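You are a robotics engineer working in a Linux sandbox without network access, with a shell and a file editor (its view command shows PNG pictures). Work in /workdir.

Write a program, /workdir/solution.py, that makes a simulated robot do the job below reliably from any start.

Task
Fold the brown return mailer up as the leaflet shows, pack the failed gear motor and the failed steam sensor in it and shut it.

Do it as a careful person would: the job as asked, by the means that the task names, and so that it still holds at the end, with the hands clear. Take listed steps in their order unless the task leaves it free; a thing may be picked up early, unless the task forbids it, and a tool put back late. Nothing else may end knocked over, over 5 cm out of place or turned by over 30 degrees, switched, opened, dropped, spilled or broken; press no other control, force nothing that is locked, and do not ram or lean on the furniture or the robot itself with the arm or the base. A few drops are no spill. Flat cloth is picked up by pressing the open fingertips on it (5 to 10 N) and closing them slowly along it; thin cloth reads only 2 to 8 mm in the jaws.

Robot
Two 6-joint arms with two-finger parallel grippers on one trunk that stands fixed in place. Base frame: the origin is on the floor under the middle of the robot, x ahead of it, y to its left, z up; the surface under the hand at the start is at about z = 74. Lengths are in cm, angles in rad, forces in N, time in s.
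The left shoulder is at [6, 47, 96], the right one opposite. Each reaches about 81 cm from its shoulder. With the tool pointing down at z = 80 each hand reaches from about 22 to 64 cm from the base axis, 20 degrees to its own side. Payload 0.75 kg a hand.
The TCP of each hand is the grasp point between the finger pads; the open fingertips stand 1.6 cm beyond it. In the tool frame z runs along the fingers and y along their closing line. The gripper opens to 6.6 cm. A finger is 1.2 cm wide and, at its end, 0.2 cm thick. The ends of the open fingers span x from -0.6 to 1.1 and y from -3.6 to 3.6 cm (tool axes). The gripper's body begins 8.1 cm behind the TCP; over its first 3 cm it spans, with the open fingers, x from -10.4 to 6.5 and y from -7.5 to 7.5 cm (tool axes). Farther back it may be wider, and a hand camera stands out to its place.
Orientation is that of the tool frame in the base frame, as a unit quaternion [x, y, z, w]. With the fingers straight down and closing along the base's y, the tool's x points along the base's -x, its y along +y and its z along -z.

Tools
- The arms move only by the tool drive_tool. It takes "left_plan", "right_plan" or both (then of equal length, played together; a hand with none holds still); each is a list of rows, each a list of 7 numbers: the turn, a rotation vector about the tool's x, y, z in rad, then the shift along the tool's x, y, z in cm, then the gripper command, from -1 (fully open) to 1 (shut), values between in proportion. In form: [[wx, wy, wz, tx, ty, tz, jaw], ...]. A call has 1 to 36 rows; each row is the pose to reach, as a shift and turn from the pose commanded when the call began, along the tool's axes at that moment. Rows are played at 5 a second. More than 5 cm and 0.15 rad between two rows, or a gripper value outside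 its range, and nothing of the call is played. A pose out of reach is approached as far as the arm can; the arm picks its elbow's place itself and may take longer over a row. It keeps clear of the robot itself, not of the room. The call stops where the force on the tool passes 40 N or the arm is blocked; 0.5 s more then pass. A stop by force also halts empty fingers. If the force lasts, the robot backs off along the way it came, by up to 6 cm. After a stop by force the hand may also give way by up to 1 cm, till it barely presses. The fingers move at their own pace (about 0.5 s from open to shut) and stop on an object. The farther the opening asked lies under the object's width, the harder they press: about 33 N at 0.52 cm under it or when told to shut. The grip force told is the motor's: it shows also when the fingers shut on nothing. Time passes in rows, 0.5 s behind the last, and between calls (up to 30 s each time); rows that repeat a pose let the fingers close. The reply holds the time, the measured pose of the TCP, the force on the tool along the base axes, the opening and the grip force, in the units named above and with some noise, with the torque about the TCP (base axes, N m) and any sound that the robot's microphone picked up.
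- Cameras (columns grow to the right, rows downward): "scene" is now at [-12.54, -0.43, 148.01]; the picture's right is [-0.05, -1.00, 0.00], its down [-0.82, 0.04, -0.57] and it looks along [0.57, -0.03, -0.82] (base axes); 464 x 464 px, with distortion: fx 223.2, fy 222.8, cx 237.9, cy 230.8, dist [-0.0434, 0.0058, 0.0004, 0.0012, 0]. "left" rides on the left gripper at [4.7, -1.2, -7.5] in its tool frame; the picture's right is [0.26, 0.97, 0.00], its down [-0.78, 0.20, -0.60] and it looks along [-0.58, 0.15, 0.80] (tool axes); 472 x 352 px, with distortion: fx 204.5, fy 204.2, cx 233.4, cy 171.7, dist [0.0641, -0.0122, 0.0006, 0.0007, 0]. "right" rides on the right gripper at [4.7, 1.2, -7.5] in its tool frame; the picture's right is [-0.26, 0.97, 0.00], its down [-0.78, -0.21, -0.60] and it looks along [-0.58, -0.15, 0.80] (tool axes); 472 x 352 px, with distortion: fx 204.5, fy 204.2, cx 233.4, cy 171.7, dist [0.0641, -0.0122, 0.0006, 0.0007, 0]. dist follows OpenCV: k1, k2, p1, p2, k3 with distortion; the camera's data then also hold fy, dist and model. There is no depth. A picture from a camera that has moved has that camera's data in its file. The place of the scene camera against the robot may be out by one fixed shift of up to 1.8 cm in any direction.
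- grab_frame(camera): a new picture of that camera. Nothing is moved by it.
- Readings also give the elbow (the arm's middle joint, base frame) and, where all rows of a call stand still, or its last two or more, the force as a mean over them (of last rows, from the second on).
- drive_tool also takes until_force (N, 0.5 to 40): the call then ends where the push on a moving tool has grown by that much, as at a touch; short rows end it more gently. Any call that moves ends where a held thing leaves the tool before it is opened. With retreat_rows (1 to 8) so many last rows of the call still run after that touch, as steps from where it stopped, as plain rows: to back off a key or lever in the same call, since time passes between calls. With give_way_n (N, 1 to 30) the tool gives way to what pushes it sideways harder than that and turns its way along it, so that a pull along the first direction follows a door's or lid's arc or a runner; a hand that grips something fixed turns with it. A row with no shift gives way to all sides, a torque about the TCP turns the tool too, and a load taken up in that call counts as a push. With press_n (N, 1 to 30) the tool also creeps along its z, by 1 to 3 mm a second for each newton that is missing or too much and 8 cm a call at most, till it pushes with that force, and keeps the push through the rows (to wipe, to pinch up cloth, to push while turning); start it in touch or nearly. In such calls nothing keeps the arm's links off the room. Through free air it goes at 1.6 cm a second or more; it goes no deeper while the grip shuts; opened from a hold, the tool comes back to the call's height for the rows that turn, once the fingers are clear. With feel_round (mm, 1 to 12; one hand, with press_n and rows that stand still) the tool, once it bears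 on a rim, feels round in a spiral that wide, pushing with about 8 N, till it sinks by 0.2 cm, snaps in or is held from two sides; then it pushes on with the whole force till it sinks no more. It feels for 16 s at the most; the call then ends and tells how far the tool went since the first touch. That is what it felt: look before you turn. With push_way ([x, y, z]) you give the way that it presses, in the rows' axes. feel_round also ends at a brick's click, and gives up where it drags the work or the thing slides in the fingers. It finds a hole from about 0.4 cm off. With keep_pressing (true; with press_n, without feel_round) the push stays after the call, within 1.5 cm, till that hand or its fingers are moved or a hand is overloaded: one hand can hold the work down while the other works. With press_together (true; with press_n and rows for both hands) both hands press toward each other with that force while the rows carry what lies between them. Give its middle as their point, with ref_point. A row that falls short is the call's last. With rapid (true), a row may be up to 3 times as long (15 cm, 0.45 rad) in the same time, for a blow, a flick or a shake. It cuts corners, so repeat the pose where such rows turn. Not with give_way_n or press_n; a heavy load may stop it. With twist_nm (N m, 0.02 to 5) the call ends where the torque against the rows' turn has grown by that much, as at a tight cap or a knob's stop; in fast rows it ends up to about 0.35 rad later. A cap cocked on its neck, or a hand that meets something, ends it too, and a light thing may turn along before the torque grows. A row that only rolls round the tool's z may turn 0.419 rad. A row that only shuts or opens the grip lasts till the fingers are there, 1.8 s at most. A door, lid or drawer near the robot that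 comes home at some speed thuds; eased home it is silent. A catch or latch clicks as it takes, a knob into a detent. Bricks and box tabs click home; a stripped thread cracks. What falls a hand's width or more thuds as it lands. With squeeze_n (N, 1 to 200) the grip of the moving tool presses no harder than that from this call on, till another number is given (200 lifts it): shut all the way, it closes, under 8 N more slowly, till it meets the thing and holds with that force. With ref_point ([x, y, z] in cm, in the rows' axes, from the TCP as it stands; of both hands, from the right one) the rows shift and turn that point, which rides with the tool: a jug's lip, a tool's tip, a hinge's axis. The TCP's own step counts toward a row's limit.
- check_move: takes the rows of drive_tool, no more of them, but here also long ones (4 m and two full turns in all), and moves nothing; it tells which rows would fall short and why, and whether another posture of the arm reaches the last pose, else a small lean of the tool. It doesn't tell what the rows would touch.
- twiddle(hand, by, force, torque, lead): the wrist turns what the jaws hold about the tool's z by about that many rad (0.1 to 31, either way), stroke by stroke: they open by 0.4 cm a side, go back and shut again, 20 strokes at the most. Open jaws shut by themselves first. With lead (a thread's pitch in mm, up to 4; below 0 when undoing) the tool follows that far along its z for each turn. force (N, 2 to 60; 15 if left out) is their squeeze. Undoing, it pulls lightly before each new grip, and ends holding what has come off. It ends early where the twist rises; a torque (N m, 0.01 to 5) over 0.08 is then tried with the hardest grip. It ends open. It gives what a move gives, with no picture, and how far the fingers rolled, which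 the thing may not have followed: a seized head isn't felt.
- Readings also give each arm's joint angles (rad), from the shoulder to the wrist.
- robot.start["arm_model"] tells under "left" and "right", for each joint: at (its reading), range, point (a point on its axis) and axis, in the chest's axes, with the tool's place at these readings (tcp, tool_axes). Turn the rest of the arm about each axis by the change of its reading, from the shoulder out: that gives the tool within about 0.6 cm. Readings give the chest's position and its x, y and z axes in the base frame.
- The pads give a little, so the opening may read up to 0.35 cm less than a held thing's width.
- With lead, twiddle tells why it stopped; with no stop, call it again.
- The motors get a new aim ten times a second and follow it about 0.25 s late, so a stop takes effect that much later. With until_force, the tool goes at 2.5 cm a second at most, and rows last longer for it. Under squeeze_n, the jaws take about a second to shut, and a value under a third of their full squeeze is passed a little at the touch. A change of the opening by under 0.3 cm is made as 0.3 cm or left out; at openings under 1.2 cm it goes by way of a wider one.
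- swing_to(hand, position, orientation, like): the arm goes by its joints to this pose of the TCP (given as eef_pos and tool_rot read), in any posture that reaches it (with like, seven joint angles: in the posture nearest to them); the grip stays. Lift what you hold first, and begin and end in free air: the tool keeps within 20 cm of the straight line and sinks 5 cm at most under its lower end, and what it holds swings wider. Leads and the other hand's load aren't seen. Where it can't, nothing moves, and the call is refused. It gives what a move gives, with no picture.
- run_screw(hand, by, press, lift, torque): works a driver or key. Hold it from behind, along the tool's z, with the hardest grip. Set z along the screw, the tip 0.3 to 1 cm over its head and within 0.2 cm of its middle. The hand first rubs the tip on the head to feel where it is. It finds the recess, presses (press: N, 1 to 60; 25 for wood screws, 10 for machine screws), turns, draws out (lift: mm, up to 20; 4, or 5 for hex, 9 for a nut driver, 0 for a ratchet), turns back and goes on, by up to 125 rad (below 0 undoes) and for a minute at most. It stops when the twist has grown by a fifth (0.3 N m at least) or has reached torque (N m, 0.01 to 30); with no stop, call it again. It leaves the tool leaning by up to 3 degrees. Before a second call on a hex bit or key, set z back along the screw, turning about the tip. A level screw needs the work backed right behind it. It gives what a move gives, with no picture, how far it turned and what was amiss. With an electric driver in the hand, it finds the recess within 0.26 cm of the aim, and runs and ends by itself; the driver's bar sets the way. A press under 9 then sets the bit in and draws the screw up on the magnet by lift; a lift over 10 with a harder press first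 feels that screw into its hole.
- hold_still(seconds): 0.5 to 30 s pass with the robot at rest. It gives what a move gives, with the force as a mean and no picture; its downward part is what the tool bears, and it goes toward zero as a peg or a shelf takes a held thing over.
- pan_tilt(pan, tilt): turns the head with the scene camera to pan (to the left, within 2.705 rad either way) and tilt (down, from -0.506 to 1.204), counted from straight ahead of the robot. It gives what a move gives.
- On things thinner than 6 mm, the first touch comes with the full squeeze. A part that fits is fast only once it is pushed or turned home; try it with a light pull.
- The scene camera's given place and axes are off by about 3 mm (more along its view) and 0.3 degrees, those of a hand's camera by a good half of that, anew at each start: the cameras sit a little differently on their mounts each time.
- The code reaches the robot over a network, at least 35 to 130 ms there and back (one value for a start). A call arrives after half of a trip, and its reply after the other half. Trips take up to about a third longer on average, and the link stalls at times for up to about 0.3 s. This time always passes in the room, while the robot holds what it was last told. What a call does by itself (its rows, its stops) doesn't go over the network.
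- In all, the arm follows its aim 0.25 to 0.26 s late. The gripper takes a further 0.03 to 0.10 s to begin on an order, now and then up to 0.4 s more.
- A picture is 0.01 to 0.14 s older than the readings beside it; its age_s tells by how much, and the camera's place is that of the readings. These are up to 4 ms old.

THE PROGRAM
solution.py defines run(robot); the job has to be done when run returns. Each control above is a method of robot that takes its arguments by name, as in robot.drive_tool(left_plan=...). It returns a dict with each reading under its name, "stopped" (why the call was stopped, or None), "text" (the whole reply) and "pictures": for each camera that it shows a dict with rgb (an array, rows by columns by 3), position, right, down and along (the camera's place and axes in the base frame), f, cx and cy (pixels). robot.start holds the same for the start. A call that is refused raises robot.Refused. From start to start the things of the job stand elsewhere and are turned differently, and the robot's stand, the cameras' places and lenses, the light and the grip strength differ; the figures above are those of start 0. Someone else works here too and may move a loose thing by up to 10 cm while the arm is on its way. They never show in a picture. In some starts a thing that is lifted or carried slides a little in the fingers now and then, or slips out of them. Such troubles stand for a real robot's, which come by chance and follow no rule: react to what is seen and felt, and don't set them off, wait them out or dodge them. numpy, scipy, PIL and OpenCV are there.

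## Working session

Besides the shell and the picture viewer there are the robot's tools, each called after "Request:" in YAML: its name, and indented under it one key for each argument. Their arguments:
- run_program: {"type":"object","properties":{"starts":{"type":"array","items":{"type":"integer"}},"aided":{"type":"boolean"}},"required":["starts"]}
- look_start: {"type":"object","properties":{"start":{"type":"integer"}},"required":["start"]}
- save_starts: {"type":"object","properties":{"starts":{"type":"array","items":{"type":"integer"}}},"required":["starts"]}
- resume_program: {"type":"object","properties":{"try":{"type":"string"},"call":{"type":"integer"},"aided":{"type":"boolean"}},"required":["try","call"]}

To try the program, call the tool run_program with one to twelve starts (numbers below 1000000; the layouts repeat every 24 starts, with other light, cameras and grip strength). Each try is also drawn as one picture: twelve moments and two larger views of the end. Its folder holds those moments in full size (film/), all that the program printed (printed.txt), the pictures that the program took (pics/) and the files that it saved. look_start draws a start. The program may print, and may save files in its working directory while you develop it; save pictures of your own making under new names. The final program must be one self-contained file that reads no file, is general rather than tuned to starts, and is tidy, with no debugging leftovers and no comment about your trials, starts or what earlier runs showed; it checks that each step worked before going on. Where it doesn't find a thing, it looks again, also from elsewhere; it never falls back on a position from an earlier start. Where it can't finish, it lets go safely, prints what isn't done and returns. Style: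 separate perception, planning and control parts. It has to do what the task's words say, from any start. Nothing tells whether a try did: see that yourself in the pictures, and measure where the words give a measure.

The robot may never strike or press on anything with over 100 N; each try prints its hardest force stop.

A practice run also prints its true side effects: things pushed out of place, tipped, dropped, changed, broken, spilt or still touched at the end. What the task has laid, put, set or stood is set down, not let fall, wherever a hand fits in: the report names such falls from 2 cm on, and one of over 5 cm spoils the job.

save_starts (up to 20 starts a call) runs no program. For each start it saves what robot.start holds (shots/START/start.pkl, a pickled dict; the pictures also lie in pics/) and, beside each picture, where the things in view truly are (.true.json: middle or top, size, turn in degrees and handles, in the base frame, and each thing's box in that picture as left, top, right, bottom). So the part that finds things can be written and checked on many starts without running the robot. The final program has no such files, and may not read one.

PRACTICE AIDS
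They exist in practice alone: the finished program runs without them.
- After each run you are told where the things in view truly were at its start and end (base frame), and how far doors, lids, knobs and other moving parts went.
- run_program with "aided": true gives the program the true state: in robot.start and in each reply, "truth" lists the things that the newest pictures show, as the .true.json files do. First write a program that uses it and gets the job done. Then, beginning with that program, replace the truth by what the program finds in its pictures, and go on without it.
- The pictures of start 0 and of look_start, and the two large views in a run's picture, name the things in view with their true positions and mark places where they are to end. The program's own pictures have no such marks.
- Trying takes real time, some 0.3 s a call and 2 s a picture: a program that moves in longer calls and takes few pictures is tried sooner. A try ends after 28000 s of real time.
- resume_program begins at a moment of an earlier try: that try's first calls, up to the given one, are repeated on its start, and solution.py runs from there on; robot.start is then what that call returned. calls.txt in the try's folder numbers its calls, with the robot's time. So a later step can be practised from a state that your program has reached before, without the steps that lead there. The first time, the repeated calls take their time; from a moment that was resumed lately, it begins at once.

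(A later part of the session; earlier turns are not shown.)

```bash
cd /workdir; cat src/d_plan.py src/e_ctl.py
```

```text
from c_see import *  #dev


# ---------------------------------------------------------------------------------------------------------------------
# Planning. Poses are given in the frame of a panel, with X mirrored for the left hand so that it points to that hand.
# ---------------------------------------------------------------------------------------------------------------------

FORE, AFT, INWARD = (0, -1, 0), (0, 1, 0), (-1, 0, 0)


def table_frame(point, heading):
    return Mailer(vec(*point[:2], TABLE), turn(UP, heading - 90))


def attitude(aim, pitch, roll, bank):
    """Tool axes: aim from +X towards +Y, pitch below level, roll about the fingers, bank about the aim."""
    return turn(UP, aim) @ turn([1, 0, 0], bank) @ turn([0, 1, 0], 90 + pitch) @ turn(UP, roll)


class Stance:
    """Poses of one hand on a panel. Aim 0 points across to the other arm's side, aim 90 towards the lid."""

    def __init__(self, hand, mailer, panel="floor"):
        self.hand = hand
        self.axes, self.origin = mailer.frames()[panel]
        self.mirror = vec(SIDE[hand], 1, 1)

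    def way(self, *v):
        return self.axes @ (self.mirror * v)

    def orientation(self, aim, pitch, roll=0, bank=0):
        if self.hand == RIGHT:
            aim, roll, bank = 180 - aim, -roll, -bank
        return self.axes @ attitude(aim, pitch, roll, bank)

    def tip_offset(self, R, opening, finger):
        """From the TCP to the fingertip that lies farthest along `finger` (None: between the tips)."""
        sign = 0 if finger is None else np.sign(R[:, 1] @ self.way(*finger))
        return R @ vec(0, sign * opening / 2, TIP_AHEAD)

    def __call__(self, tip, pose, opening=0.0, finger=None):
        R = self.orientation(*pose)
        return Goal(self.origin + self.way(*tip) - self.tip_offset(R, opening, finger), R, opening)

    def local(self, point):
        return self.mirror * (self.axes.T @ (point - self.origin))

    def tip(self, arm, finger=None):
        pose = arm.pose()
        return self.local(pose.p + self.tip_offset(pose.R, arm.width, finger))


@dataclass(frozen=True)
class Pinch:
    """A grip on a panel by its faces: the fingertips' place on the flat blank, and the fingers' slope to its X."""
    hand: str
    panel: str
    x: float
    y: float
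    slope: float
    layers: int = 1

    def goal(self, mailer, opening=0.0):
        pose = (0, self.slope, 0, -90 * np.sign(self.y))
        return Stance(self.hand, mailer, self.panel)((self.x, self.y, self.layers * MID), pose, opening)

    def as_taken(self, mailer, arm):
        x, y, _ = Stance(self.hand, mailer, self.panel).tip(arm)
        return replace(self, x=x, y=y)


def front_pinch(hand):
    return Pinch(hand, "front", 2.2, -8.8, 66)


def lid_pinch(hand):
    return Pinch(hand, "lid", 5.6, 11.58, 30)


def first_pinch(hand):
    return Pinch(hand, "front", 2.8, -8.7, 78)


DEEP_PINCH = Pinch(LEFT, "lid", 4.4, 16, 14)
WING_PINCH = Pinch(RIGHT, "lid", 4.5, 16, 14, layers=2)
OVERFOLD = 144
EDGE_CLAMP_Y = -4.38
EDGE_CLAMP_OPENING = 5.85  # any narrower, and the inner fingertip could get caught in the crease
LID_TOP = 6.2
ATTEMPTS = 4

# Places (x, y, heading) on the table where the right arm has room for each kind of work.
FRONT_WALL_PLACE = (34.5, -3, -20)
BACK_WALL_PLACE = (35, 3, 26)
FRONT_EAR_PLACE = (39, 0, 16)
BOX_PLACE = (36, 0, 0)
ASIDE = (43, -39, -55)

# The front corner (x, z) of the robot's base, and the x beyond which other things stand on the table.
BASE_CORNER = vec(17, 83)
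BACK_OF_TABLE = 60

SURVEY = [((15, 0, 16), (0, 85, 0)), ((15, 8, 14), (-15, 75, 0)), ((15, -4, 10), (5, 80, 20)),
          ((18, 0, 7), (0, 80, 70)), ((16, 2, 8), (-15, 60, 0)), ((20, 0, 10), (0, 55, -45)),
          ((14, 6, 9), (-25, 35, -30))]


def for_hand(hand, place):
    x, y, heading = place
    return x, y * SIDE[hand], heading * SIDE[hand]


def leeway(kin, goals):
    """How much room an arm has along these poses, of which 1 is ample."""
    try:
        q = kin.posture(goals[0], flipped=False)
    except Trouble:
        return -np.inf
    margins = [1]
    for goal in goals:
        q, miss = kin.solve(goal.p, goal.R, q)
        hull = np.vstack(body_hulls(goal))
        to_limits, wrist_bend = np.degrees(abs(kin.range - q[:, None]).min()), np.degrees(q[4])
        to_base = np.linalg.norm(np.maximum(hull[:, ::2] - BASE_CORNER, 0), axis=1).min()
        to_back = BACK_OF_TABLE - (hull[:, 0] - 0.15 * (hull[:, 2] - TABLE)).max()
        margins += [to_limits / 18 - miss, wrist_bend / 20, to_base / 3, 0.7 + to_back / 10]
    return min(margins)


def above_table(goal, clearance):
    """The goal, raised if need be so that the hand keeps so far off the table."""
    lowest = np.vstack(finger_hulls(goal) + body_hulls(goal))[:, 2].min()
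    return goal.shifted(max(0, TABLE + clearance - lowest) * UP)


def lookout(hand, mailer):
    """Where a free hand waits, clear of the mailer and with its camera on it."""
    return Stance(hand, mailer.levelled())((18, 0, 18), (0, 62), FULL_OPENING)


def nearer_hand(point):
    return LEFT if point[1] > 0 else RIGHT


def in_the_way(point):
    return abs(point[1]) < 36 or point[0] > 49


def is_at(mailer, place, distance, degrees):
    return np.linalg.norm(mailer.origin[:2] - place[:2]) < distance and abs(mailer.heading - place[2]) < degrees


def search_poses(hand):
    """Poses from which a hand's camera sees its side of the table."""
    return [Stance(hand, table_frame((x, -y * SIDE[hand]), 0))((0, 0, 16), (0, 85), FULL_OPENING)
            for x, y in ((44, 42), (54, 40), (35, 42), (44, 54))]


def edge_clamp(stance, x, tilt, z=0.35, opening=FULL_OPENING):
    """One fingertip on the floor panel and the other at the front wall's edge, tilted so that the edge rises."""
    return stance((x, EDGE_CLAMP_Y, z), (0, 88, 0, -tilt), opening, AFT)


def plan_edge_clamp(kins, mailer):
    """The hand and the X at which to lift the front wall's edge."""
    def room(option):
        hand, x = option
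        return leeway(kins[hand], [edge_clamp(Stance(hand, mailer), x, tilt) for tilt in (0, 15, 30)])

    return max([(hand, x) for x in (2.8, -2.8, 5.5, -5.5) for hand in SIDE], key=room)


def scoop(pinch, mailer, y, z):
    """The front finger at a point under the front wall, on its way to a pinch."""
    return Stance(pinch.hand, mailer)((pinch.x, y, z), (0, pinch.slope, 0, 4), FULL_OPENING, FORE)


def scooping_path(pinch, mailer):
    """The front finger leans on the raised edge of the front wall and carries it up along its arc."""
    start, aft = mailer.angles["front"], Stance(pinch.hand, mailer).way(*AFT)
    return [scoop(pinch, mailer, -4.9 - 5.8 * cosd(angle), np.clip(5.8 * sind(angle) - 1.1, 0.2, 3.9))
            .pushing(np.interp(angle, (35, 75), (7, 2.5)) * aft) for angle in (start, *arc(start, 75))]


def thumb(hand, mailer, aim, x=3.0, z=0.3):
    """The shut fingers on the floor panel."""
    return Stance(hand, mailer)((x, 2.4, z), (aim, 55))


def plan_scoop(kins, mailer):
    """The hand that scoops the front wall up, and the aim of the one that holds the floor panel down."""
    def room(option):
        hand, aim = option
        return min(leeway(kins[hand], [scoop(first_pinch(hand), mailer, *tip) for tip in ((-11.2, 0.3), (-9, 4))]),
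                   leeway(kins[OTHER[hand]], [thumb(OTHER[hand], mailer, aim, *tip) for tip in ((8, 9), (3, 0.3))]))

    return max([(hand, aim) for aim in (-10, -25, -40) for hand in SIDE], key=room)


def propped(mailer, lift):
    """The mailer with its front crease lifted and the far end of the blank on the table."""
    level = mailer.levelled()
    tilt, crease = turn(level.axes[:, 0], -np.degrees(lift / 30.2)), level.axes @ vec(0, -4.9, 0)
    return replace(level, origin=level.origin + crease - tilt @ crease + lift * UP, axes=tilt @ level.axes)


def ear_bend(wall):
    """How far the back ear is bent while it leads its wall, so that the hand stays off the table and within reach."""
    return np.interp(wall, (0, 20, 45, 90, 143), (44, 40, 31, 4, -26))


def arc(start, end, step=4.0):
    return np.linspace(start, end, int(abs(end - start) / step) + 2)[1:]


@dataclass(frozen=True)
class Sweep:
    """Folds a side flap over onto its panel: one finger pushes it round, and then the jaws squeeze the two together."""
    panel: str
    crease: float
    y: float
    slope: float
    radius: float
    openings: tuple
    degrees_per_newton: float
    depth: float
    way_out: tuple

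    def pushing_pose(self, stance, angle, gap, opening):
        tip = (self.crease + self.radius * cosd(angle) + gap * sind(angle), self.y,
               MID + self.radius * sind(angle) - gap * cosd(angle))
        return stance(tip, (0, self.slope, 0, -90 * np.sign(self.y)), opening, UP)

    def approach(self, stance):
        behind = self.pushing_pose(stance, 0, 2.0, self.openings[0])
        return [behind.shifted(stance.way(5.5, 3.5 * np.sign(self.y), -0.4)), behind]

    def stroke(self, stance):
        return [self.pushing_pose(stance, angle, np.interp(angle, (0, 40), (0.9, 0.25)),
                                  np.interp(angle, (95, 125), self.openings))
                .pushing((0.5 + angle / self.degrees_per_newton) * stance.way(-sind(angle), 0, cosd(angle)))
                for angle in np.linspace(10, 125, 12)]

    def round_both(self, stance, opening):
        tip = (self.crease - self.depth, self.y, MID + opening / 2 - 0.18)
        return stance(tip, (0, self.slope, 0, -90 * np.sign(self.y)), opening)

    def squeeze(self, stance):
        return [self.round_both(stance, 2.2), self.round_both(stance, 1.3), self.round_both(stance, 0.8).opened(0)]

    def leave(self, stance):
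        return [self.round_both(stance, opening).shifted(stance.way(out, up * np.sign(self.y), -0.3))
                for opening, out, up in self.way_out]


OVER_THE_EAR = ((2, 0, 0), (4.5, 0, 0), (5.3, 2.5, 3.2), (5.3, 8, 5))
EAR_SWEEPS = {"front": Sweep("front", 8, -8.3, 31, 3.0, (4.2, 3.3), 50, 2.25, OVER_THE_EAR),
              "back": Sweep("back", 8, 8.3, 31, 3.0, (4.2, 3.3), 50, 2.25, OVER_THE_EAR)}
WING_SWEEP = Sweep("lid", 7.2, 16, 14, 3.4, (6.6, 4.5), 35, 2.7, ((3, 0, 0), (5.5, 1.5, 0), (6, 7, 2)))


def scraper(stance, x, z, pitch=40):
    """The shut fingers at a point of the side wall's cross-section."""
    return stance((x, -1, z), (0, pitch, -90))


def span(stance, upper, lower, bank=0):
    """The two fingertips at two points (X, Z) of the side wall's cross-section."""
    across, middle = vec(*lower) - upper, (vec(*lower) + upper) / 2
    pitch = np.degrees(np.arctan2(across[0], -across[1]))
    return stance((middle[0], -1.1, middle[1]), (0, pitch, -90, bank), np.linalg.norm(across))


def rolling_path(stance):
    """One finger keeps the outer wall upright while the other takes the inner wall over the top and down."""
    return [span(stance, *pose).pushing(stance.way(-2, 0, 0)) for pose in [
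        ((6.3, 9), (10.3, 4.3)), ((4.4, 8), (8.5, 3.2)), ((4.1, 6), (8.5, 3.2), 7), ((4.3, 4.2), (8.5, 3), 15),
        ((5, 3.2), (8.5, 3), 19), ((6.2, 3), (8.5, 3), 19), ((6.9, 3), (8.5, 3), 19)]]


def on_doubled_wall(stance, pitch):
    return stance((8, -1.1, 3), (0, pitch, -90, 19))


@dataclass(frozen=True)
class Grasp:
    """A grip on a part by its width. With a pitch under 90 the hand leans away from the frame's Y."""
    part: Part
    hand: str
    pitch: float

    def goal(self, frame, z, x=0.0, opening=0.0):
        return Stance(self.hand, frame)((x, 0, z), (90, self.pitch, 180), opening)

    def overview(self, frame):
        """The pose from which the hand's camera has the part in the middle of its picture."""
        goal = self.goal(frame, 0.5, opening=FULL_OPENING)
        return goal.backed(11).shifted(2.5 * goal.R[:, 0])


def plan_grasp(kins, part, middle, heading, targets, pitches):
    """The grip, the frame in which to take a part that lies so, and the target frame, that leave the most room."""
    def room(option):
        grasp, frame, target = option
        start, end = grasp.goal(frame, 0.5), grasp.goal(target, 2)
        path = [grasp.overview(frame), *[between(start, end, share) for share in np.linspace(0, 1, 7)]]
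        return leeway(kins[hand], path) - abs(wrapped(frame.heading - target.heading)) / 1000

    hand = nearer_hand(middle)
    headings = (heading, heading + 180) if part.oblong else vec(0, -30, -55, -80) * SIDE[hand]
    return max([(Grasp(part, hand, pitch), table_frame(middle, heading), target)
                for pitch in pitches for heading in headings for target in targets], key=room)


def places_aside(hand):
    """Two frames for a part that is set down beside the work; it lies the same way in both."""
    *point, heading = for_hand(hand, ASIDE)
    return [table_frame(point, heading), table_frame(point, heading + 180)]


def flap_point(hand, mailer, lid, flap, along, gap):
    """A point so far along the tuck flap and off its outer face, in the floor's frame."""
    R, t = mailer.folded({"lid": lid, "flap": flap}).frames()["flap"]
    return Stance(hand, mailer).local(R @ vec(0, 20.18 + along, MID - gap) + t)


def flap_push(hand, mailer, angle, gap):
    """The front finger behind the tuck flap, which stands at this angle; the lid gives a little on the way."""
    lid, along = np.interp(angle, (0, 15, 70, 110), (0, 6, 6, 2)), np.interp(angle, (50, 120), (3.9, 3.2))
    tip = flap_point(hand, mailer, lid, angle, along, gap)
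    return Stance(hand, mailer)(tip, (0, 60, 0, -4), np.interp(angle, (90, 120), (6.6, 4.4)), FORE)


def on_lid(stance, z):
    """The shut fingers over the front edge of the shut lid."""
    return stance((0, -3.2, z), (0, 76))


def straddle(hand, mailer, lid, flap):
    """One fingertip on the tuck flap and the other on the back of the lid."""
    bank = min(32, lid - (180 - flap) / 2 + 12)
    stance, front = Stance(hand, mailer), flap_point(hand, mailer, lid, flap, 3.2, 0.15)
    R, t = mailer.folded({"lid": lid}).frames()["lid"]
    normal, across = stance.axes.T @ R[:, 2], vec(0, cosd(bank), sind(bank))
    opening = (stance.local(t) - front) @ normal / (across @ normal)
    return stance(front + across * opening / 2, (0, np.interp(lid, (5, 45), (60, 74)), 0, bank), opening)
from d_plan import *  #dev


# ---------------------------------------------------------------------------------------------------------------------
# Control
# ---------------------------------------------------------------------------------------------------------------------

class Stopped(Trouble):
    """The robot has cut a move short."""


class Arm:
    """One arm: its readings, its calibration, and what it was last told."""
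    FRICTION_LAG = vec(1.5, 11, 7.5, 2, 4, 1) * 1e-3
    STIFFNESS = vec(60, 240, 210, 30, 100, 15) * 100
    NEWTONS_PER_CM = 12

    def __init__(self, name, start):
        self.name = name
        self.kin = Kinematics(start["arm_model"][name], np.round(start["chest position"], 1))
        self.offset = np.zeros(6)
        self.read(start)
        self.opening = self.width
        self.relax()

    def read(self, reply):
        self.q = np.array(reply[self.name + "_joint angles"])[Kinematics.JOINTS]
        self.read_p = np.array(reply[self.name + "_eef_pos"])
        self.read_R = Rotation.from_quat(reply[self.name + "_tool_rot"]).as_matrix()
        self.width = reply[self.name + "_gripper_width"]

    def pose(self):
        """Where the tool truly is."""
        D, t = self.kin.displacement(self.q, self.offset)
        return Goal(D @ self.read_p + t, D @ self.read_R, self.opening)

    def rebase(self):
        """Takes the present pose as the goal; the force that the tool exerts stays."""
        self.goal, self.goal_q = self.pose().pushing(self.goal.force), self.q + self.offset
        D, t = self.kin.displacement(self.q, self.lead())
        self.command = Goal(D @ self.read_p + t, D @ self.read_R, self.opening)

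    def relax(self):
        """Notes that the robot has made the present pose the commanded one."""
        self.goal, self.lag = self.pose(), np.zeros(6)
        self.rebase()

    def lead(self):
        """By how much the joints' aim has to lie beyond their goal, against friction and for the goal's force."""
        return self.lag + self.kin.chain(self.goal_q)[2][:3].T @ self.goal.force / self.STIFFNESS

    def command_for(self, goal):
        """The pose to command so that the tool truly comes to rest at the goal."""
        q, miss = self.kin.solve(goal.p, goal.R, self.goal_q)
        require(miss < 0.5, f"the {self.name} hand cannot reach {goal.p.round(1)}")
        self.lag = np.clip(self.lag + 3 * (q - self.goal_q), -self.FRICTION_LAG, self.FRICTION_LAG)
        self.goal, self.goal_q = goal, q
        D, t = self.kin.displacement(q, self.lead() - self.offset)
        return Goal(D @ goal.p + t, D @ goal.R, goal.opening)


def as_row(start, pose):
    jaws = np.clip(1 - 2 * pose.opening / FULL_OPENING, -1, 1)
    return [float(value) for value in (*rotvec(start.R.T @ pose.R), *start.R.T @ (pose.p - start.p), jaws)]


def as_lists(paths):
    """Each hand's goal or goals as a list; the shorter lists rest at their last goal."""
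    lists = {name: [path] if isinstance(path, Goal) else list(path) for name, path in paths.items()}
    count = max(map(len, lists.values()))
    return {name: path + path[-1:] * (count - len(path)) for name, path in lists.items()}


def subdivided(starts, paths, length, angle):
    """Paths that are played together, with poses put in so that no step exceeds so many cm or rad."""
    fine = {name: [starts[name]] for name in paths}
    for ends in zip(*paths.values()):
        legs = {name: (fine[name][-1], end) for name, end in zip(paths, ends)}
        count = int(max(max(np.linalg.norm(b.p - a.p) / length, np.linalg.norm(rotvec(a.R.T @ b.R)) / angle,
                            np.linalg.norm(b.force - a.force) / 8) for a, b in legs.values())) + 1
        for name, (a, b) in legs.items():
            fine[name] += [between(a, b, k / count) for k in range(1, count + 1)]
    return {name: path[1:] for name, path in fine.items()}


class Hands:
    """Moves the two tools through true poses."""
    ROWS_PER_CALL = 36

    def __init__(self, robot):
        self.robot = robot
        self.arms = {name: Arm(name, robot.start) for name in SIDE}
        self.clicks = 0

    def __getitem__(self, name):
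        return self.arms[name]

    def call(self, tool, **arguments):
        try:
            reply = getattr(self.robot, tool)(**arguments)
        except self.robot.Refused as refusal:
            for arm in self.arms.values():
                arm.rebase()
            raise Trouble(f"the robot refused {tool}: {refusal}") from refusal
        self.clicks += "click" in reply["text"]
        for arm in self.arms.values():
            if arm.name + "_eef_pos" in reply:
                arm.read(reply)
            if reply.get("stopped") or any(key.startswith(arm.name + " hand out of reach") for key in reply):
                arm.relax()
        if reply.get("stopped"):
            raise Stopped(reply["stopped"])
        return reply

    def play(self, paths, step, **options):
        """Plays a list of goals for each hand, in rows of at most so many cm."""
        arms = {name: self[name] for name in paths}
        goals = subdivided({name: arm.goal for name, arm in arms.items()}, paths, step, 0.11)
        try:
            commands = {name: list(map(arm.command_for, goals[name])) for name, arm in arms.items()}
        except Trouble:
            for arm in arms.values():
                arm.rebase()
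            raise
        rows = subdivided({name: arm.command for name, arm in arms.items()}, commands, 4.9, 0.147)
        for first in range(0, max(map(len, rows.values())), self.ROWS_PER_CALL):
            plans = {}
            for name, arm in arms.items():
                part = rows[name][first:first + self.ROWS_PER_CALL]
                plans[name + "_plan"] = [as_row(arm.command, pose) for pose in part]
                arm.command, arm.opening = part[-1], part[-1].opening
            self.call("drive_tool", **plans, **options)

    def move(self, paths, step=3.0, **options):
        """Plays goals, one or a list for each hand. It goes on where card slides out of jaws that were not shut."""
        paths, before = as_lists(paths), {name: arm.goal for name, arm in self.arms.items()}
        for _ in range(ATTEMPTS):
            try:
                return self.play(paths, step, **options)
            except Stopped as stop:
                if not any(before[name].opening and f"({name} hand): the held thing left" in str(stop) for name in SIDE):
                    raise
            got_to = np.sum([[self.miss(name, goal) for goal in path] for name, path in paths.items()], axis=0).argmin()
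            paths = {name: path[got_to:] for name, path in paths.items()}
            for name, arm in self.arms.items():
                if name in paths:
                    arm.goal = arm.goal.opened(paths[name][0].opening)
                else:
                    self.play({name: [before[name]]}, step)
        raise Trouble("the card keeps sliding out of the fingers")

    def reach(self, paths, step=3.0, within=0.15, corrections=1):
        """Like move, but corrects until the tools are measured to be at the last goals."""
        paths = as_lists(paths)
        for _ in range(1 + corrections):
            for name in paths:
                self[name].rebase()
            self.move(paths, step)
            paths = {name: path[-1:] for name, path in paths.items() if self.miss(name, path[-1]) > within}
            if not paths:
                break

    def descend(self, name, goal, heights):
        """Comes down to a goal by way of these heights above it, and corrects at each without turning back."""
        for height in (*heights, 0):
            self.reach({name: goal.shifted(height * UP)}, corrections=0)

    def miss(self, name, goal):
        pose = self[name].pose()
        return max(np.linalg.norm(pose.p - goal.p), 4 * np.linalg.norm(rotvec(pose.R.T @ goal.R)))

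    def keep_pressing(self, name, newtons):
        """Pushes down with a force that stays until this hand is moved."""
        arm = self[name]
        here, q = arm.pose(), arm.q
        self.call("drive_tool", **{name + "_plan": [as_row(here, here)] * 6}, press_n=newtons, keep_pressing=True,
                  push_way=list(map(float, here.R.T @ DOWN)))
        arm.lag = np.clip(arm.lag + 3 * (arm.q - q), -arm.FRICTION_LAG, arm.FRICTION_LAG)
        arm.rebase()
        arm.command = arm.command.shifted(newtons / arm.NEWTONS_PER_CM * DOWN)

    def swing(self, name, goal, flipped=False):
        """Goes to a pose by the joints, with the wrist bent the usual way or flipped."""
        arm = self[name]
        q = arm.kin.posture(goal, flipped)
        D, t = arm.kin.displacement(q, -arm.offset)
        self.call("swing_to", hand=name, position=list(map(float, D @ goal.p + t)),
                  orientation=list(map(float, Rotation.from_matrix(D @ goal.R).as_quat())),
                  like=list(map(float, np.insert(q - arm.offset, 2, 0))))
        arm.relax()

    def wait(self, seconds):
        self.call("hold_still", seconds=seconds)
```

```bash
cd /workdir; cat -n src/f_job.py | sed -n 1,290p
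```

```text
     1	from e_ctl import *  #dev
     2	
     3	
     4	# ---------------------------------------------------------------------------------------------------------------------
     5	# The job
     6	# ---------------------------------------------------------------------------------------------------------------------
     7	
     8	def trials(**ranges):
     9	    """Sets of crease angles to try, each with one crease varied."""
    10	    return [{name: angle} for name, angles in ranges.items() for angle in angles]
    11	
    12	
    13	class Bench:
    14	    """What all steps share: the hands, the eyes, and the one hand that may be holding the mailer."""
    15	
    16	    def __init__(self, robot):
    17	        self.hands = Hands(robot)
    18	        self.kins = {hand: self.hands[hand].kin for hand in SIDE}
    19	        self.eyes = Eyes(self.hands)
    20	        self.pinch = None
    21	        self.rest = None
    22	        self.load = None
    23	
    24	    @property
    25	    def mailer(self):
    26	        return self.eyes.mailer
    27	
    28	    def free_hands(self):
    29	        return [hand for hand in SIDE if not (self.pinch and self.pinch.hand == hand)]
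    30	
    31	    def look(self, cameras=None, **options):
    32	        return self.eyes.look(self.free_hands() if cameras is None else cameras, **options)
    33	
    34	    def park(self, *hands):
    35	        self.hands.reach({hand: lookout(hand, self.mailer) for hand in hands or self.free_hands()}, 4, corrections=0)
    36	
    37	    def require_card(self, hand, layers=1):
    38	        width = self.hands[hand].width
    39	        require(abs(width + 0.08 - layers * CARD) < 0.16, f"the {hand} jaws hold {width} cm instead of the card")
    40	
    41	    def close_on(self, pinch, goal):
    42	        self.hands.move({pinch.hand: [goal.opened(0)] * 2})
    43	        self.require_card(pinch.hand)
    44	
    45	    def take(self, pinch):
    46	        """Gets hold of the mailer by a panel that stands up."""
    47	        if self.pinch and (self.pinch.hand, self.pinch.panel) == (pinch.hand, pinch.panel):
    48	            return
    49	        self.release()
    50	        goal = pinch.goal(self.look(), 3.5)
    51	        self.hands.reach({pinch.hand: [goal.backed(12), goal.backed(7.5)]}, within=0.4)
    52	        self.hands.reach({pinch.hand: goal}, step=2, within=0.2)
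    53	        self.close_on(pinch, goal)
    54	        self.pinch, self.rest = pinch, goal.opened(0)
    55	
    56	    def carry(self, place, angles, bearing=12):
    57	        """Takes the held mailer to a place, sets the held panel's angle, and bears down on it."""
    58	        hand, here = self.pinch.hand, self.mailer
    59	        there = here.placed(*place).folded(angles)
    60	        if is_at(here, place, 1.2, 3):
    61	            there = here.levelled().folded(angles)
    62	        else:
    63	            self.hands.move({hand: self.rest.shifted(0.6 * UP)})
    64	            self.hands.move({hand: self.pinch.goal(there).shifted(0.6 * UP), OTHER[hand]: lookout(OTHER[hand], there)},
    65	                            step=1.5)
    66	        self.rest, self.eyes.mailer = self.pinch.goal(there), there
    67	        self.hands.reach({hand: self.rest})
    68	        self.bear(bearing)
    69	
    70	    def bear(self, newtons):
    71	        self.hands.move({self.pinch.hand: self.rest.pushing(newtons * DOWN)})
    72	        self.require_card(self.pinch.hand, self.pinch.layers)
    73	
    74	    def release(self):
    75	        """Lets go of the mailer where it stands on the table."""
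    76	        if not self.pinch:
    77	            return
    78	        pinch, self.pinch = self.pinch, None
    79	        self.hands.move({pinch.hand: self.rest})
    80	        if pinch == WING_PINCH:
    81	            self.eyes.expect({"right wing": 104})
    82	            self.hands.move({pinch.hand: WING_SWEEP.leave(Stance(pinch.hand, self.mailer, "lid"))}, step=1.5)
    83	            self.park(pinch.hand)
    84	        else:
    85	            self.withdraw(pinch.hand, 3.0)
    86	
    87	    def withdraw(self, hand, opening):
    88	        """Opens the jaws, draws the hand back along its fingers, and takes it to its lookout."""
    89	        arm = self.hands[hand]
    90	        if arm.goal.force.any():
    91	            self.hands.move({hand: arm.goal.pushing(0 * UP)})
    92	        arm.rebase()
    93	        loose = arm.goal.opened(opening)
    94	        self.hands.move({hand: [loose, loose]}, squeeze_n=200)
    95	        back = loose.backed(8).shifted(UP)
    96	        stance = Stance(hand, self.mailer.levelled())
    97	        x, _, z = stance.local(back.tip)
    98	        self.hands.move({hand: [back, back.shifted(stance.way(max(0, 17 - x), 0, max(0, 13 - z)))]})
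    99	        if arm.q[4] < 0:
   100	            self.hands.swing(hand, lookout(hand, self.mailer))
   101	        self.park(hand)
   102	
   103	
   104	class Job(Bench):
   105	    """The steps of the leaflet."""
   106	
   107	    def survey(self):
   108	        """Finds the blank and calibrates the arms and the cameras on it."""
   109	        hands, eyes = self.hands, self.eyes
   110	        aside = {hand: hands[hand].pose() for hand in SIDE}
   111	        hands.move({hand: replace(pose, p=vec(38, -30 * SIDE[hand], max(pose.p[2], TABLE + 22)))
   112	                    for hand, pose in aside.items()}, step=4)
   113	        eyes.find_blank()
   114	        blank, views = self.mailer, [eyes.scene]
   115	        centred = blank.placed(*np.clip(blank.origin[:2], (35, -8), (42, 8)), 0)
   116	        for tip, pose in SURVEY:
   117	            hands.move({hand: Stance(hand, centred)(tip, pose, FULL_OPENING) for hand in SIDE}, step=4)
   118	            views += [eyes.view(hand) for hand in SIDE]
   119	        self.park()
   120	        eyes.find_blank()
   121	        require(np.linalg.norm(self.mailer.origin - blank.origin) < 0.3
   122	                and abs(self.mailer.heading - blank.heading) < 1, "the mailer was moved during the survey")
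   123	        eyes.calibrate(views + [eyes.scene])
   124	
   125	    def lift_front_edge(self):
   126	        """Clamps the front wall between a fingertip at its edge and one on the floor panel, and rocks it up."""
   127	        hand, x = plan_edge_clamp(self.kins, self.mailer.levelled())
   128	        hands, arm = self.hands, self.hands[hand]
   129	
   130	        def pose(tilt, z=0.35, opening=FULL_OPENING):
   131	            return edge_clamp(stance, x, tilt, z, opening)
   132	
   133	        stance = Stance(hand, self.mailer.levelled())
   134	        hands.move({hand: [pose(-2, 12), pose(-2, 4)]})
   135	        stance = Stance(hand, self.eyes.sight(hand))
   136	        for _ in range(3):
   137	            hands.descend(hand, pose(-2, 0.55), (1.8, 0.8))
   138	            if np.linalg.norm(stance.tip(arm, AFT)[1:] - (EDGE_CLAMP_Y, 0.5)) < 0.2:
   139	                break
   140	            hands.move({hand: pose(-2, 4)})
   141	        hands.move({hand: pose(-2).pushing(20 * DOWN)})
   142	        hands.move({hand: [arm.goal.opened(EDGE_CLAMP_OPENING)] * 3}, squeeze_n=12)
   143	        hands.move({hand: [pose(tilt, opening=arm.width).opened(EDGE_CLAMP_OPENING).pushing(20 * DOWN)
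   144	                           for tilt in np.linspace(-2, 33, 11)]}, squeeze_n=20)
   145	        hands.move({hand: arm.goal.shifted(0.3 * UP).pushing(0 * UP)})
   146	        loose = arm.goal.opened(FULL_OPENING)
   147	        hands.move({hand: [loose.shifted(0.5 * UP), loose.shifted(3 * UP).backed(1)]}, step=1, squeeze_n=200)
   148	        self.park(hand)
   149	
   150	    def scoop_front_wall(self):
   151	        """With the floor panel held down, one finger slides under the front wall and up along it to a pinch."""
   152	        hands, blank = self.hands, self.mailer.levelled()
   153	        hand, aim = plan_scoop(self.kins, blank)
   154	        other, pinch = OTHER[hand], first_pinch(hand)
   155	        on_floor = partial(thumb, other, blank, aim)
   156	        hands.move({hand: [scoop(pinch, blank, -11.4, z) for z in (12, 3.5)], other: on_floor(8, 9)})
   157	        seen = self.eyes.sight(hand)
   158	        stance = Stance(hand, seen)
   159	        hands.reach({other: on_floor(z=1.65)}, within=0.3)
   160	        hands.move({other: on_floor(z=0.9)}, step=0.3)
   161	        hands.keep_pressing(other, 20)
   162	        hands.descend(hand, scoop(pinch, seen, -11.2, 0.4), (1.6, 0.7))
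   163	        hands.move({hand: scooping_path(pinch, seen)}, step=0.4)
   164	        upright = blank.folded({"front": 85})
   165	        narrowing = stance((pinch.x, -6.2, 4.2), (0, pinch.slope), 2.5, FORE).pushing(stance.way(*AFT))
   166	        hands.move({hand: [narrowing, pinch.goal(upright, 1.0), pinch.goal(upright)]}, step=0.5)
   167	        hands.move({other: [hands[other].pose().shifted(UP), on_floor(9, 9), lookout(other, upright)]})
   168	        self.require_card(hand)
   169	        self.eyes.expect({"front": 85})
   170	        self.pinch = pinch.as_taken(upright, hands[hand])
   171	        self.rest = self.pinch.goal(upright)
   172	
   173	    def overfold(self, shape, start, newtons):
   174	        """Takes the held wall far over and keeps it there, so that it springs back to upright."""
   175	        hand = self.pinch.hand
   176	        self.hands.move({hand: [self.pinch.goal(shape(a)).pushing(newtons * DOWN) for a in arc(start, OVERFOLD)]})
   177	        self.require_card(hand)
   178	        self.hands.wait(15)
   179	        self.hands.move({hand: [self.pinch.goal(shape(a)).pushing(newtons * (a - 85) / 60 * DOWN)
   180	                                for a in arc(OVERFOLD, 85)]})
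   181	        self.rest, self.eyes.mailer = self.pinch.goal(shape(85)), shape(85)
   182	        self.require_card(hand)
   183	
   184	    def take_front_wall(self):
   185	        """Gets hold of the raised front wall, unless a hand has it already."""
   186	        if not self.pinch:
   187	            self.take(replace(first_pinch(plan_scoop(self.kins, self.look().levelled())[0]), y=-9.3))
   188	
   189	    def fold_front_wall(self):
   190	        unknown = trials(front=range(0, 100, 6))
   191	        self.eyes.expect({"front": self.look(unknown=unknown).angles["front"]})
   192	        if self.mailer.angles["front"] < 9:
   193	            self.lift_front_edge()
   194	            self.eyes.expect({"front": self.look(unknown=unknown).angles["front"]})
   195	            require(self.mailer.angles["front"] >= 9, "the front wall's edge did not come up")
   196	        if self.mailer.angles["front"] < 55:
   197	            self.scoop_front_wall()
   198	        self.take_front_wall()
   199	        hand = self.pinch.hand
   200	        self.carry(for_hand(hand, FRONT_WALL_PLACE), {"front": 82}, bearing=4)
   201	        self.pinch = replace(self.pinch, x=self.pinch.as_taken(self.look(), self.hands[hand]).x)
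   202	        level = self.mailer.levelled()
   203	        self.overfold(lambda angle: level.folded({"front": angle}), 82, 8)
   204	        self.eyes.expect({"front": 85})
   205	
   206	    def fold_back_wall(self):
   207	        """One hand props the blank up, so that the other one gets at the back wall's ear and leads the wall round."""
   208	        self.take_front_wall()
   209	        hands, prop, start = self.hands, self.pinch, self.eyes.usual["back"]
   210	        holder, hand = prop.hand, OTHER[prop.hand]
   211	        ear = Pinch(hand, hand + " back ear", 8.5, 8.5, 28)
   212	
   213	        def shape(base, lift, angle, front=85):
   214	            return propped(base, lift).folded({"front": front, "back": angle, ear.panel: ear_bend(angle)})
   215	
   216	        lift, base = np.interp(start, (5, 40), (4.8, 0)), self.mailer.placed(*for_hand(holder, BACK_WALL_PLACE))
   217	        hands.move({holder: self.rest.shifted(UP)})
   218	        self.rest = prop.goal(shape(base, 0, start))
   219	        hands.move({holder: prop.goal(shape(base, 1.5, start, 82)), hand: lookout(hand, base)}, step=1.5)
   220	        hands.reach({holder: prop.goal(shape(base, lift, start, 74))}, within=0.2)
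   221	        self.require_card(holder)
   222	        self.eyes.mailer = propped(base, lift)
   223	        self.eyes.expect({"front": 74})
   224	        seen = self.look(aloft=True)
   225	        outward = Stance(hand, seen.levelled()).way(1, 0, 0)
   226	        goal = ear.goal(seen.folded({ear.panel: ear_bend(start)}), 5.0)
   227	        hands.swing(hand, goal.shifted(8 * outward + 7 * UP), flipped=True)
   228	        hands.reach({hand: goal.shifted(4 * outward + 2 * UP).opened(FULL_OPENING).backed(3)}, within=0.4)
   229	        seen = self.look(aloft=True)
   230	        goal = above_table(ear.goal(seen.folded({ear.panel: ear_bend(start)}), 5.0), 0.8)
   231	        hands.reach({hand: [goal.shifted(6.5 * outward + 1.5 * UP), goal.shifted(6.5 * outward + 0.3 * UP), goal]},
   232	                    step=1.5, within=0.2)
   233	        self.close_on(ear, goal)
   234	
   235	        base, prop, raised = seen.levelled(), prop.as_taken(seen, hands[holder]), max(start, 45)
   236	        shapes = [shape(base, lift * left, np.interp(share, (0, 1), (start, raised)), 80)
   237	                  for left, share in ((0.62, 1 / 3), (0.25, 2 / 3), (0, 1))]
   238	        hands.move({hand: map(ear.goal, shapes), holder: map(prop.goal, shapes)}, step=0.7)
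   239	        self.require_card(hand)
   240	        raised = max(raised, 60)
   241	        self.rest, self.eyes.mailer = prop.goal(shapes[-1]), shape(base, 0, raised)
   242	        hands.move({hand: ear.goal(self.mailer).pushing(2 * DOWN)})
   243	        self.release()
   244	        self.pinch, self.rest = ear, ear.goal(self.mailer)
   245	        self.overfold(lambda angle: shape(base, 0, angle), raised, 4)
   246	        self.eyes.expect({"front": 85, "back": 85})
   247	        self.release()
   248	        self.check_walls()
   249	
   250	    def check_walls(self):
   251	        seen = self.look(unknown=trials(back=range(0, 100, 8)))
   252	        self.eyes.expect({wall: seen.angles[wall] for wall in ("front", "back")})
   253	        require(seen.angles["back"] > 76, "the back wall does not stay up")
   254	
   255	    def sweep(self, hand, sweep):
   256	        stance = Stance(hand, self.look(), sweep.panel)
   257	        self.hands.reach({hand: sweep.approach(stance)}, within=0.25)
   258	        self.hands.move({hand: sweep.stroke(stance) + sweep.squeeze(stance)}, step=0.7)
   259	        self.require_card(hand, 2)
   260	        return stance
   261	
   262	    def fold_ear(self, hand, wall):
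   263	        self.take((front_pinch if wall == "front" else lid_pinch)(OTHER[hand]))
   264	        self.carry(for_hand(hand, FRONT_EAR_PLACE) if wall == "front" else BOX_PLACE, {wall: 84})
   265	        stance = self.sweep(hand, EAR_SWEEPS[wall])
   266	        self.hands.move({hand: EAR_SWEEPS[wall].leave(stance)}, step=1.2)
   267	        self.eyes.expect({f"{hand} {wall} ear": 88})
   268	        self.park(hand)
   269	
   270	    def raise_side_wall(self, hand):
   271	        """The mailer is lifted so that the shut fingers get under its side; they then push the side upright."""
   272	        hands, holder, stance = self.hands, self.pinch.hand, Stance(hand, self.mailer.levelled())
   273	        hands.move({hand: scraper(stance, 23, 12, 46)})
   274	        hands.move({hand: scraper(stance, 23, 6, 46), holder: self.rest.shifted(3.5 * UP)})
   275	        hands.reach({hand: scraper(stance, 22, 1.4, 46), holder: self.rest.shifted(3.5 * UP)}, within=0.25)
   276	        self.require_card(holder)
   277	        hands.move({hand: scraper(stance, 19, 1.3, 46)}, step=0.5)
   278	        hands.move({hand: scraper(stance, 18.3, 2.6, 42), holder: self.rest}, step=0.5)
   279	        self.bear(10)
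   280	        hands.move({hand: [scraper(stance, *point) for point in ((17.2, 4.5), (14.8, 7.2), (11.8, 8.8), (8.5, 9.2))]},
   281	                   step=1)
   282	        outer = hand + " outer"
   283	        require(self.look([], unknown=[{outer: angle} for angle in (0, 40, 85)]).angles[outer] > 65,
   284	                f"the {hand} side wall did not come up")
   285	
   286	    def seat_tab(self, hand, stance):
   287	        """Squeezes the doubled wall, rocks it to ease its tab over the floor, and draws it down until it clicks."""
   288	        hands, shut, clicks = self.hands, on_doubled_wall(stance, 90), self.hands.clicks
   289	        along = shut.R[:, 2]
   290	        for squeeze in (24, 200, 200):
```

```bash
cd /workdir; cat -n src/f_job.py | sed -n 290,560p
```

```text
   290	        for squeeze in (24, 200, 200):
   291	            hands.move({hand: [shut] * 3}, squeeze_n=squeeze)
   292	            if hands.clicks == clicks:
   293	                hands.move({hand: [on_doubled_wall(stance, pitch) for pitch in (85, 80, 80, 80, 85, 90)]})
   294	            for depth in (0.5, 1.0, 1.4):
   295	                if hands.clicks == clicks and hands[hand].width < 1.2:
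   296	                    hands.move({hand: shut.shifted(depth * along).pushing(20 * along)}, step=0.15)
   297	            if hands.clicks > clicks:
   298	                return
   299	            hands.move({hand: [hands[hand].goal.opened(1.8).pushing(0 * UP)] * 2 + [shut.opened(1.8)]})
   300	
   301	    def roll_side_wall(self, hand):
   302	        creases = [f"{hand} {name}" for name in ("outer", "top", "inner")]
   303	        states = [dict(zip(creases, angles)) for angles in ((0, 0, 0), (20, 0, 0), (40, 5, 5), (50, 30, 10),
   304	                                                            (55, 55, 50), (90, 80, 99))]
   305	        self.take(lid_pinch(OTHER[hand]))
   306	        self.carry(BOX_PLACE, {"back": 89 if self.eyes.usual[OTHER[hand] + " outer"] > 80 else 85})
   307	        seen = self.look(unknown=states)
   308	        self.eyes.expect({name: seen.angles[name] for name in creases})
   309	        if seen.angles[creases[1]] + seen.angles[creases[2]] < 60:
   310	            self.raise_side_wall(hand)
   311	        else:
   312	            stance = Stance(hand, seen.levelled())
   313	            self.hands.move({hand: [span(stance, (17, 12), (21, 7)), span(stance, (11.5, 9.5), (15.5, 4.4))]})
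   314	        stance = Stance(hand, self.mailer.levelled())
   315	        for goal in rolling_path(stance):
   316	            self.hands.move({hand: goal}, step=0.5)
   317	        self.seat_tab(hand, stance)
   318	        self.eyes.expect(states[-1])
   319	        self.withdraw(hand, 2.2)
   320	        seen = self.look(unknown=states)
   321	        self.eyes.expect({name: seen.angles[name] for name in creases})
   322	        require(seen.angles[creases[0]] > 80, f"the {hand} side wall is not locked")
   323	        self.eyes.expect({**states[-1], f"{hand} front ear": 90, f"{hand} back ear": 90})
   324	
   325	    def set_for_packing(self):
   326	        self.eyes.expect({"front": 89, "back": 89})
   327	        self.take(lid_pinch(RIGHT))
   328	        self.carry(BOX_PLACE, {"back": 89}, bearing=0)
   329	        self.release()
   330	
   331	    def locate(self, part):
   332	        """The middle and heading of a part on the table; the hands go looking if the head does not see it."""
   333	        def sighting(camera):
   334	            return find_part(self.eyes.view(camera), part, vec(44, 0), 55)
   335	
   336	        found, usual = sighting("scene"), LEFT if part.place < 0 else RIGHT
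   337	        for hand in (usual, OTHER[usual]):
   338	            if not found:
   339	                for pose in search_poses(hand):
   340	                    self.hands.move({hand: pose}, step=4)
   341	                    found = sighting(hand) or sighting("scene")
   342	                    if found:
   343	                        break
   344	                self.park(hand)
   345	        require(found, f"the {part.name} is not to be seen")
   346	        return found
   347	
   348	    def pick(self, grasp, frame):
   349	        """Takes a part from the table and lifts it a little."""
   350	        hands, hand, part = self.hands, grasp.hand, grasp.part
   351	        hands.swing(hand, grasp.overview(frame).shifted(3 * UP))
   352	        goal = grasp.overview(frame)
   353	        for look in range(4):
   354	            hands.reach({hand: goal}, within=0.3)
   355	            found = find_part(self.eyes.view(hand), part, frame.origin, 14)
   356	            require(found, f"the {part.name} is no longer where it was")
   357	            before, turned = frame, wrapped(found[1] - frame.heading, 180) * part.oblong
   358	            frame = table_frame(found[0], frame.heading + turned)
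   359	            if look and np.linalg.norm(frame.origin - before.origin) < 0.7 and abs(turned) < 10:
   360	                break
   361	            goal = grasp.goal(frame, 4.5, opening=FULL_OPENING)
   362	        hands.reach({hand: [grasp.goal(frame, z, opening=FULL_OPENING) for z in (3, 0.55)]}, step=1.5)
   363	        hands.move({hand: [grasp.goal(frame, 0.55)] * 2})
   364	        self.load = grasp
   365	        self.require_load()
   366	        hands.move({hand: grasp.goal(frame, 1.8)})
   367	
   368	    def require_load(self):
   369	        part = self.load.part
   370	        require(abs(self.hands[self.load.hand].width + 0.13 - part.width) < 0.5, f"the {part.name} is not in the jaws")
   371	
   372	    def set_down(self, goal, clearance):
   373	        """Lowers the load to a goal, lets go of it and rises clear."""
   374	        hands, hand = self.hands, self.load.hand
   375	        hands.reach({hand: goal.shifted(1.2 * UP)}, step=1.5)
   376	        hands.move({hand: goal}, step=0.4)
   377	        self.require_load()
   378	        loose, self.load = goal.opened(self.load.part.width + 0.7), None
   379	        hands.move({hand: [loose] * 2})
   380	        hands.move({hand: loose.shifted(clearance * UP)})
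   381	
   382	    def put_aside(self, target):
   383	        """Sets the load down on the table beside the work."""
   384	        hand = self.load.hand
   385	        here, goal = self.hands[hand].goal, self.load.goal(target, 0.55)
   386	        height = TABLE + 10 if abs(here.p[1]) < 16 else here.p[2]
   387	        self.hands.move({hand: [pose.shifted((height - pose.p[2]) * UP) for pose in (here, goal)]}, step=2)
   388	        self.set_down(goal, 12)
   389	        self.hands.swing(hand, lookout(hand, self.mailer))
   390	
   391	    def make_room(self, part):
   392	        middle, heading = self.locate(part)
   393	        if in_the_way(middle):
   394	            grasp, frame, target = plan_grasp(self.kins, part, middle, heading, places_aside(nearer_hand(middle)),
   395	                                              pitches=(90, 76, 108))
   396	            self.pick(grasp, frame)
   397	            self.put_aside(target)
   398	
   399	    def pack(self, part):
   400	        grasp, frame, _ = plan_grasp(self.kins, part, *self.locate(part), [self.mailer.levelled()], pitches=[76])
   401	        self.pick(grasp, frame)
   402	        hands, hand, place = self.hands, grasp.hand, part.place * SIDE[grasp.hand]
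   403	
   404	        def pose(x, z, opening=0.0):
   405	            return grasp.goal(self.mailer.levelled(), z, x, opening)
   406	
   407	        hands.move({hand: pose(18, 2.2)}, step=2)
   408	        self.look([OTHER[hand]])
   409	        self.require_load()
   410	        hands.reach({hand: [pose(15, 8.2), pose(place, 8.2)]}, step=2, within=0.2)
   411	        self.require_load()
   412	        self.set_down(pose(place, 0.8), 9)
   413	        hands.move({hand: pose(place, 10, FULL_OPENING)})
   414	        packed = lies_in_box(self.eyes.view(hand), self.mailer, part)
   415	        hands.move({hand: pose(22, 14, FULL_OPENING)})
   416	        hands.swing(hand, lookout(hand, self.mailer))
   417	        require(packed, f"the {part.name} is not to be seen in the box")
   418	
   419	    def hold_by_wing(self):
   420	        """Folds the right wing and keeps it squeezed against the lid."""
   421	        if self.pinch == WING_PINCH:
   422	            return
   423	        if self.eyes.usual["left wing"] == 0:
   424	            self.take(DEEP_PINCH)
   425	            self.carry(BOX_PLACE, {"back": 89}, bearing=8)
   426	        stance = self.sweep(RIGHT, WING_SWEEP)
   427	        self.eyes.expect({"right wing": 172})
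   428	        rest = WING_SWEEP.squeeze(stance)[-1]
   429	        self.hands.move({RIGHT: rest.pushing(8 * DOWN)})
   430	        self.release()
   431	        self.pinch, self.rest = WING_PINCH, rest
   432	
   433	    def fold_wings(self):
   434	        self.hold_by_wing()
   435	        stance = self.sweep(LEFT, WING_SWEEP)
   436	        self.hands.wait(2)
   437	        self.hands.move({LEFT: WING_SWEEP.leave(stance)}, step=1.5)
   438	        self.eyes.expect({"left wing": 92})
   439	        self.park(LEFT)
   440	
   441	    def fold_flap(self):
   442	        """One finger pushes the tuck flap over while the other hand steadies the lid; the jaws then span both."""
   443	        hands, hand = self.hands, LEFT
   444	        self.hold_by_wing()
   445	        if not is_at(self.look(), BOX_PLACE, 2, 5):
   446	            self.carry(BOX_PLACE, {}, bearing=8)
   447	            self.look()
   448	        box = self.mailer.levelled()
   449	        stance = Stance(hand, box)
   450	        behind = flap_push(hand, box, 0, 2.0)
   451	        hands.reach({hand: [behind.shifted(stance.way(11, 0.5, 2.5)), behind.shifted(stance.way(0, 0.5, 2)), behind]},
   452	                    within=0.3)
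   453	        pushes, braces = [], []
   454	        for angle in np.linspace(10, 120, 12):
   455	            force = (1.5 + angle / 25) * stance.way(0, -cosd(angle), -sind(angle))
   456	            pushes.append(flap_push(hand, box, angle, np.interp(angle, (0, 40), (0.7, 0.2))).pushing(force))
   457	            braces.append(self.rest.pushing(stance.way(0, np.interp(angle, (0, 20, 60, 120), (0, 3, 4, -2)), -8)))
   458	        hands.move({hand: pushes, RIGHT: braces}, step=0.7)
   459	        hands.move({hand: [straddle(hand, box, 3, 122)] * 2, RIGHT: self.rest.pushing(4 * DOWN)}, step=0.5)
   460	        self.release()
   461	        seen = self.look([RIGHT], unknown=trials(flap=range(0, 130, 15)))
   462	        self.eyes.expect({"flap": 60})
   463	        require(seen.angles["flap"] > 95, "the tuck flap is not folded")
   464	
   465	    def lower_lid(self):
   466	        """Keeps the tuck flap folded while the lid comes down, until the flap is behind the front wall."""
   467	        hands, hand, box = self.hands, LEFT, self.mailer.levelled()
   468	        stance = Stance(hand, box)
   469	        for lid, flap in ((15, 122), (30, 122), (45, 122), (57, 120), (65, 116), (72, 110)):
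   470	            hands.move({hand: straddle(hand, box, lid, flap).pushing(4 * DOWN)}, step=0.5)
   471	        _, y, z = stance.tip(hands[hand], AFT)
   472	        hands[hand].rebase()
   473	        for height, bank, step in ((z, 20, 0.5), (5.9, 5, 0.2), (10, 5, 0.7)):
   474	            hands.move({hand: stance((0, y, height), (0, 74, 0, bank), FULL_OPENING, AFT)}, step=step)
   475	        self.eyes.expect({"lid": 85, "flap": 92, "right wing": 100})
   476	        self.park()
   477	
   478	    def press_lid(self):
   479	        """Pushes the lid's front edge down until it is level with the walls."""
   480	        stance = Stance(LEFT, self.mailer.levelled())
   481	        self.hands.reach({LEFT: [on_lid(stance, 12), on_lid(stance, 8.5)]})
   482	        for newtons in (3, 7, 11, 15):
   483	            self.hands.move({LEFT: on_lid(stance, LID_TOP).pushing(newtons * DOWN)}, step=0.3)
   484	            level = stance.tip(self.hands[LEFT])[2] < LID_TOP + 0.15
   485	            if level:
   486	                break
   487	        self.hands.move({LEFT: on_lid(stance, 10)}, step=1)
   488	        self.park()
   489	        require(level, "the lid does not go down")
   490	
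   491	    def lid_angle(self):
   492	        seen = self.look(unknown=trials(lid=range(90, -1, -6)))
   493	        self.eyes.expect({"lid": seen.angles["lid"]})
   494	        return seen.angles["lid"]
   495	
   496	    def shut_lid(self):
   497	        if self.eyes.usual["lid"] < 25:
   498	            self.fold_flap()
   499	            self.lower_lid()
   500	        require(self.lid_angle() > 65, "the tuck flap has not gone in")
   501	        self.press_lid()
   502	        require(self.lid_angle() > 80, "the lid does not stay shut")
   503	
   504	    def recover(self):
   505	        """Brings both hands back to their lookouts after a failed attempt."""
   506	        if self.load and abs(self.hands[self.load.hand].width - self.load.part.width) < 1:
   507	            self.put_aside(places_aside(self.load.hand)[0])
   508	        self.load = None
   509	        for hand in self.free_hands():
   510	            self.withdraw(hand, min(max(self.hands[hand].width + 1, 3), FULL_OPENING))
   511	        self.release()
   512	
   513	    def steps(self):
   514	        return [("find the mailer", self.survey),
   515	                *[(f"move the {part.name} out of the way", partial(self.make_room, part)) for part in PARTS],
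   516	                ("fold the front wall up", self.fold_front_wall),
   517	                ("fold the back wall up", self.fold_back_wall),
   518	                *[(f"fold the {hand} {wall} ear in", partial(self.fold_ear, hand, wall))
   519	                  for wall in ("front", "back") for hand in (LEFT, RIGHT)],
   520	                *[(f"roll the {hand} side wall in", partial(self.roll_side_wall, hand)) for hand in (RIGHT, LEFT)],
   521	                ("set the box straight", self.set_for_packing),
   522	                *[(f"pack the {part.name}", partial(self.pack, part)) for part in PARTS],
   523	                ("fold the wings", self.fold_wings),
   524	                ("shut the lid", self.shut_lid)]
   525	
   526	    def attempt(self, name, step):
   527	        for _ in range(ATTEMPTS):
   528	            try:
   529	                step()
   530	                return True
   531	            except Trouble as trouble:
   532	                print(f"Could not {name}: {trouble}.")
   533	            for _ in range(ATTEMPTS):
   534	                try:
   535	                    self.recover()
   536	                    break
   537	                except Trouble as trouble:
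   538	                    print(f"Could not draw back: {trouble}.")
   539	        return False
   540	
   541	
   542	def run(robot):
   543	    job = Job(robot)
   544	    steps = job.steps()
   545	    while steps and job.attempt(*steps[0]):
   546	        steps.pop(0)
   547	    print("Not done: " + "; ".join(name for name, _ in steps) + "." if steps else "The mailer is packed and shut.")
```

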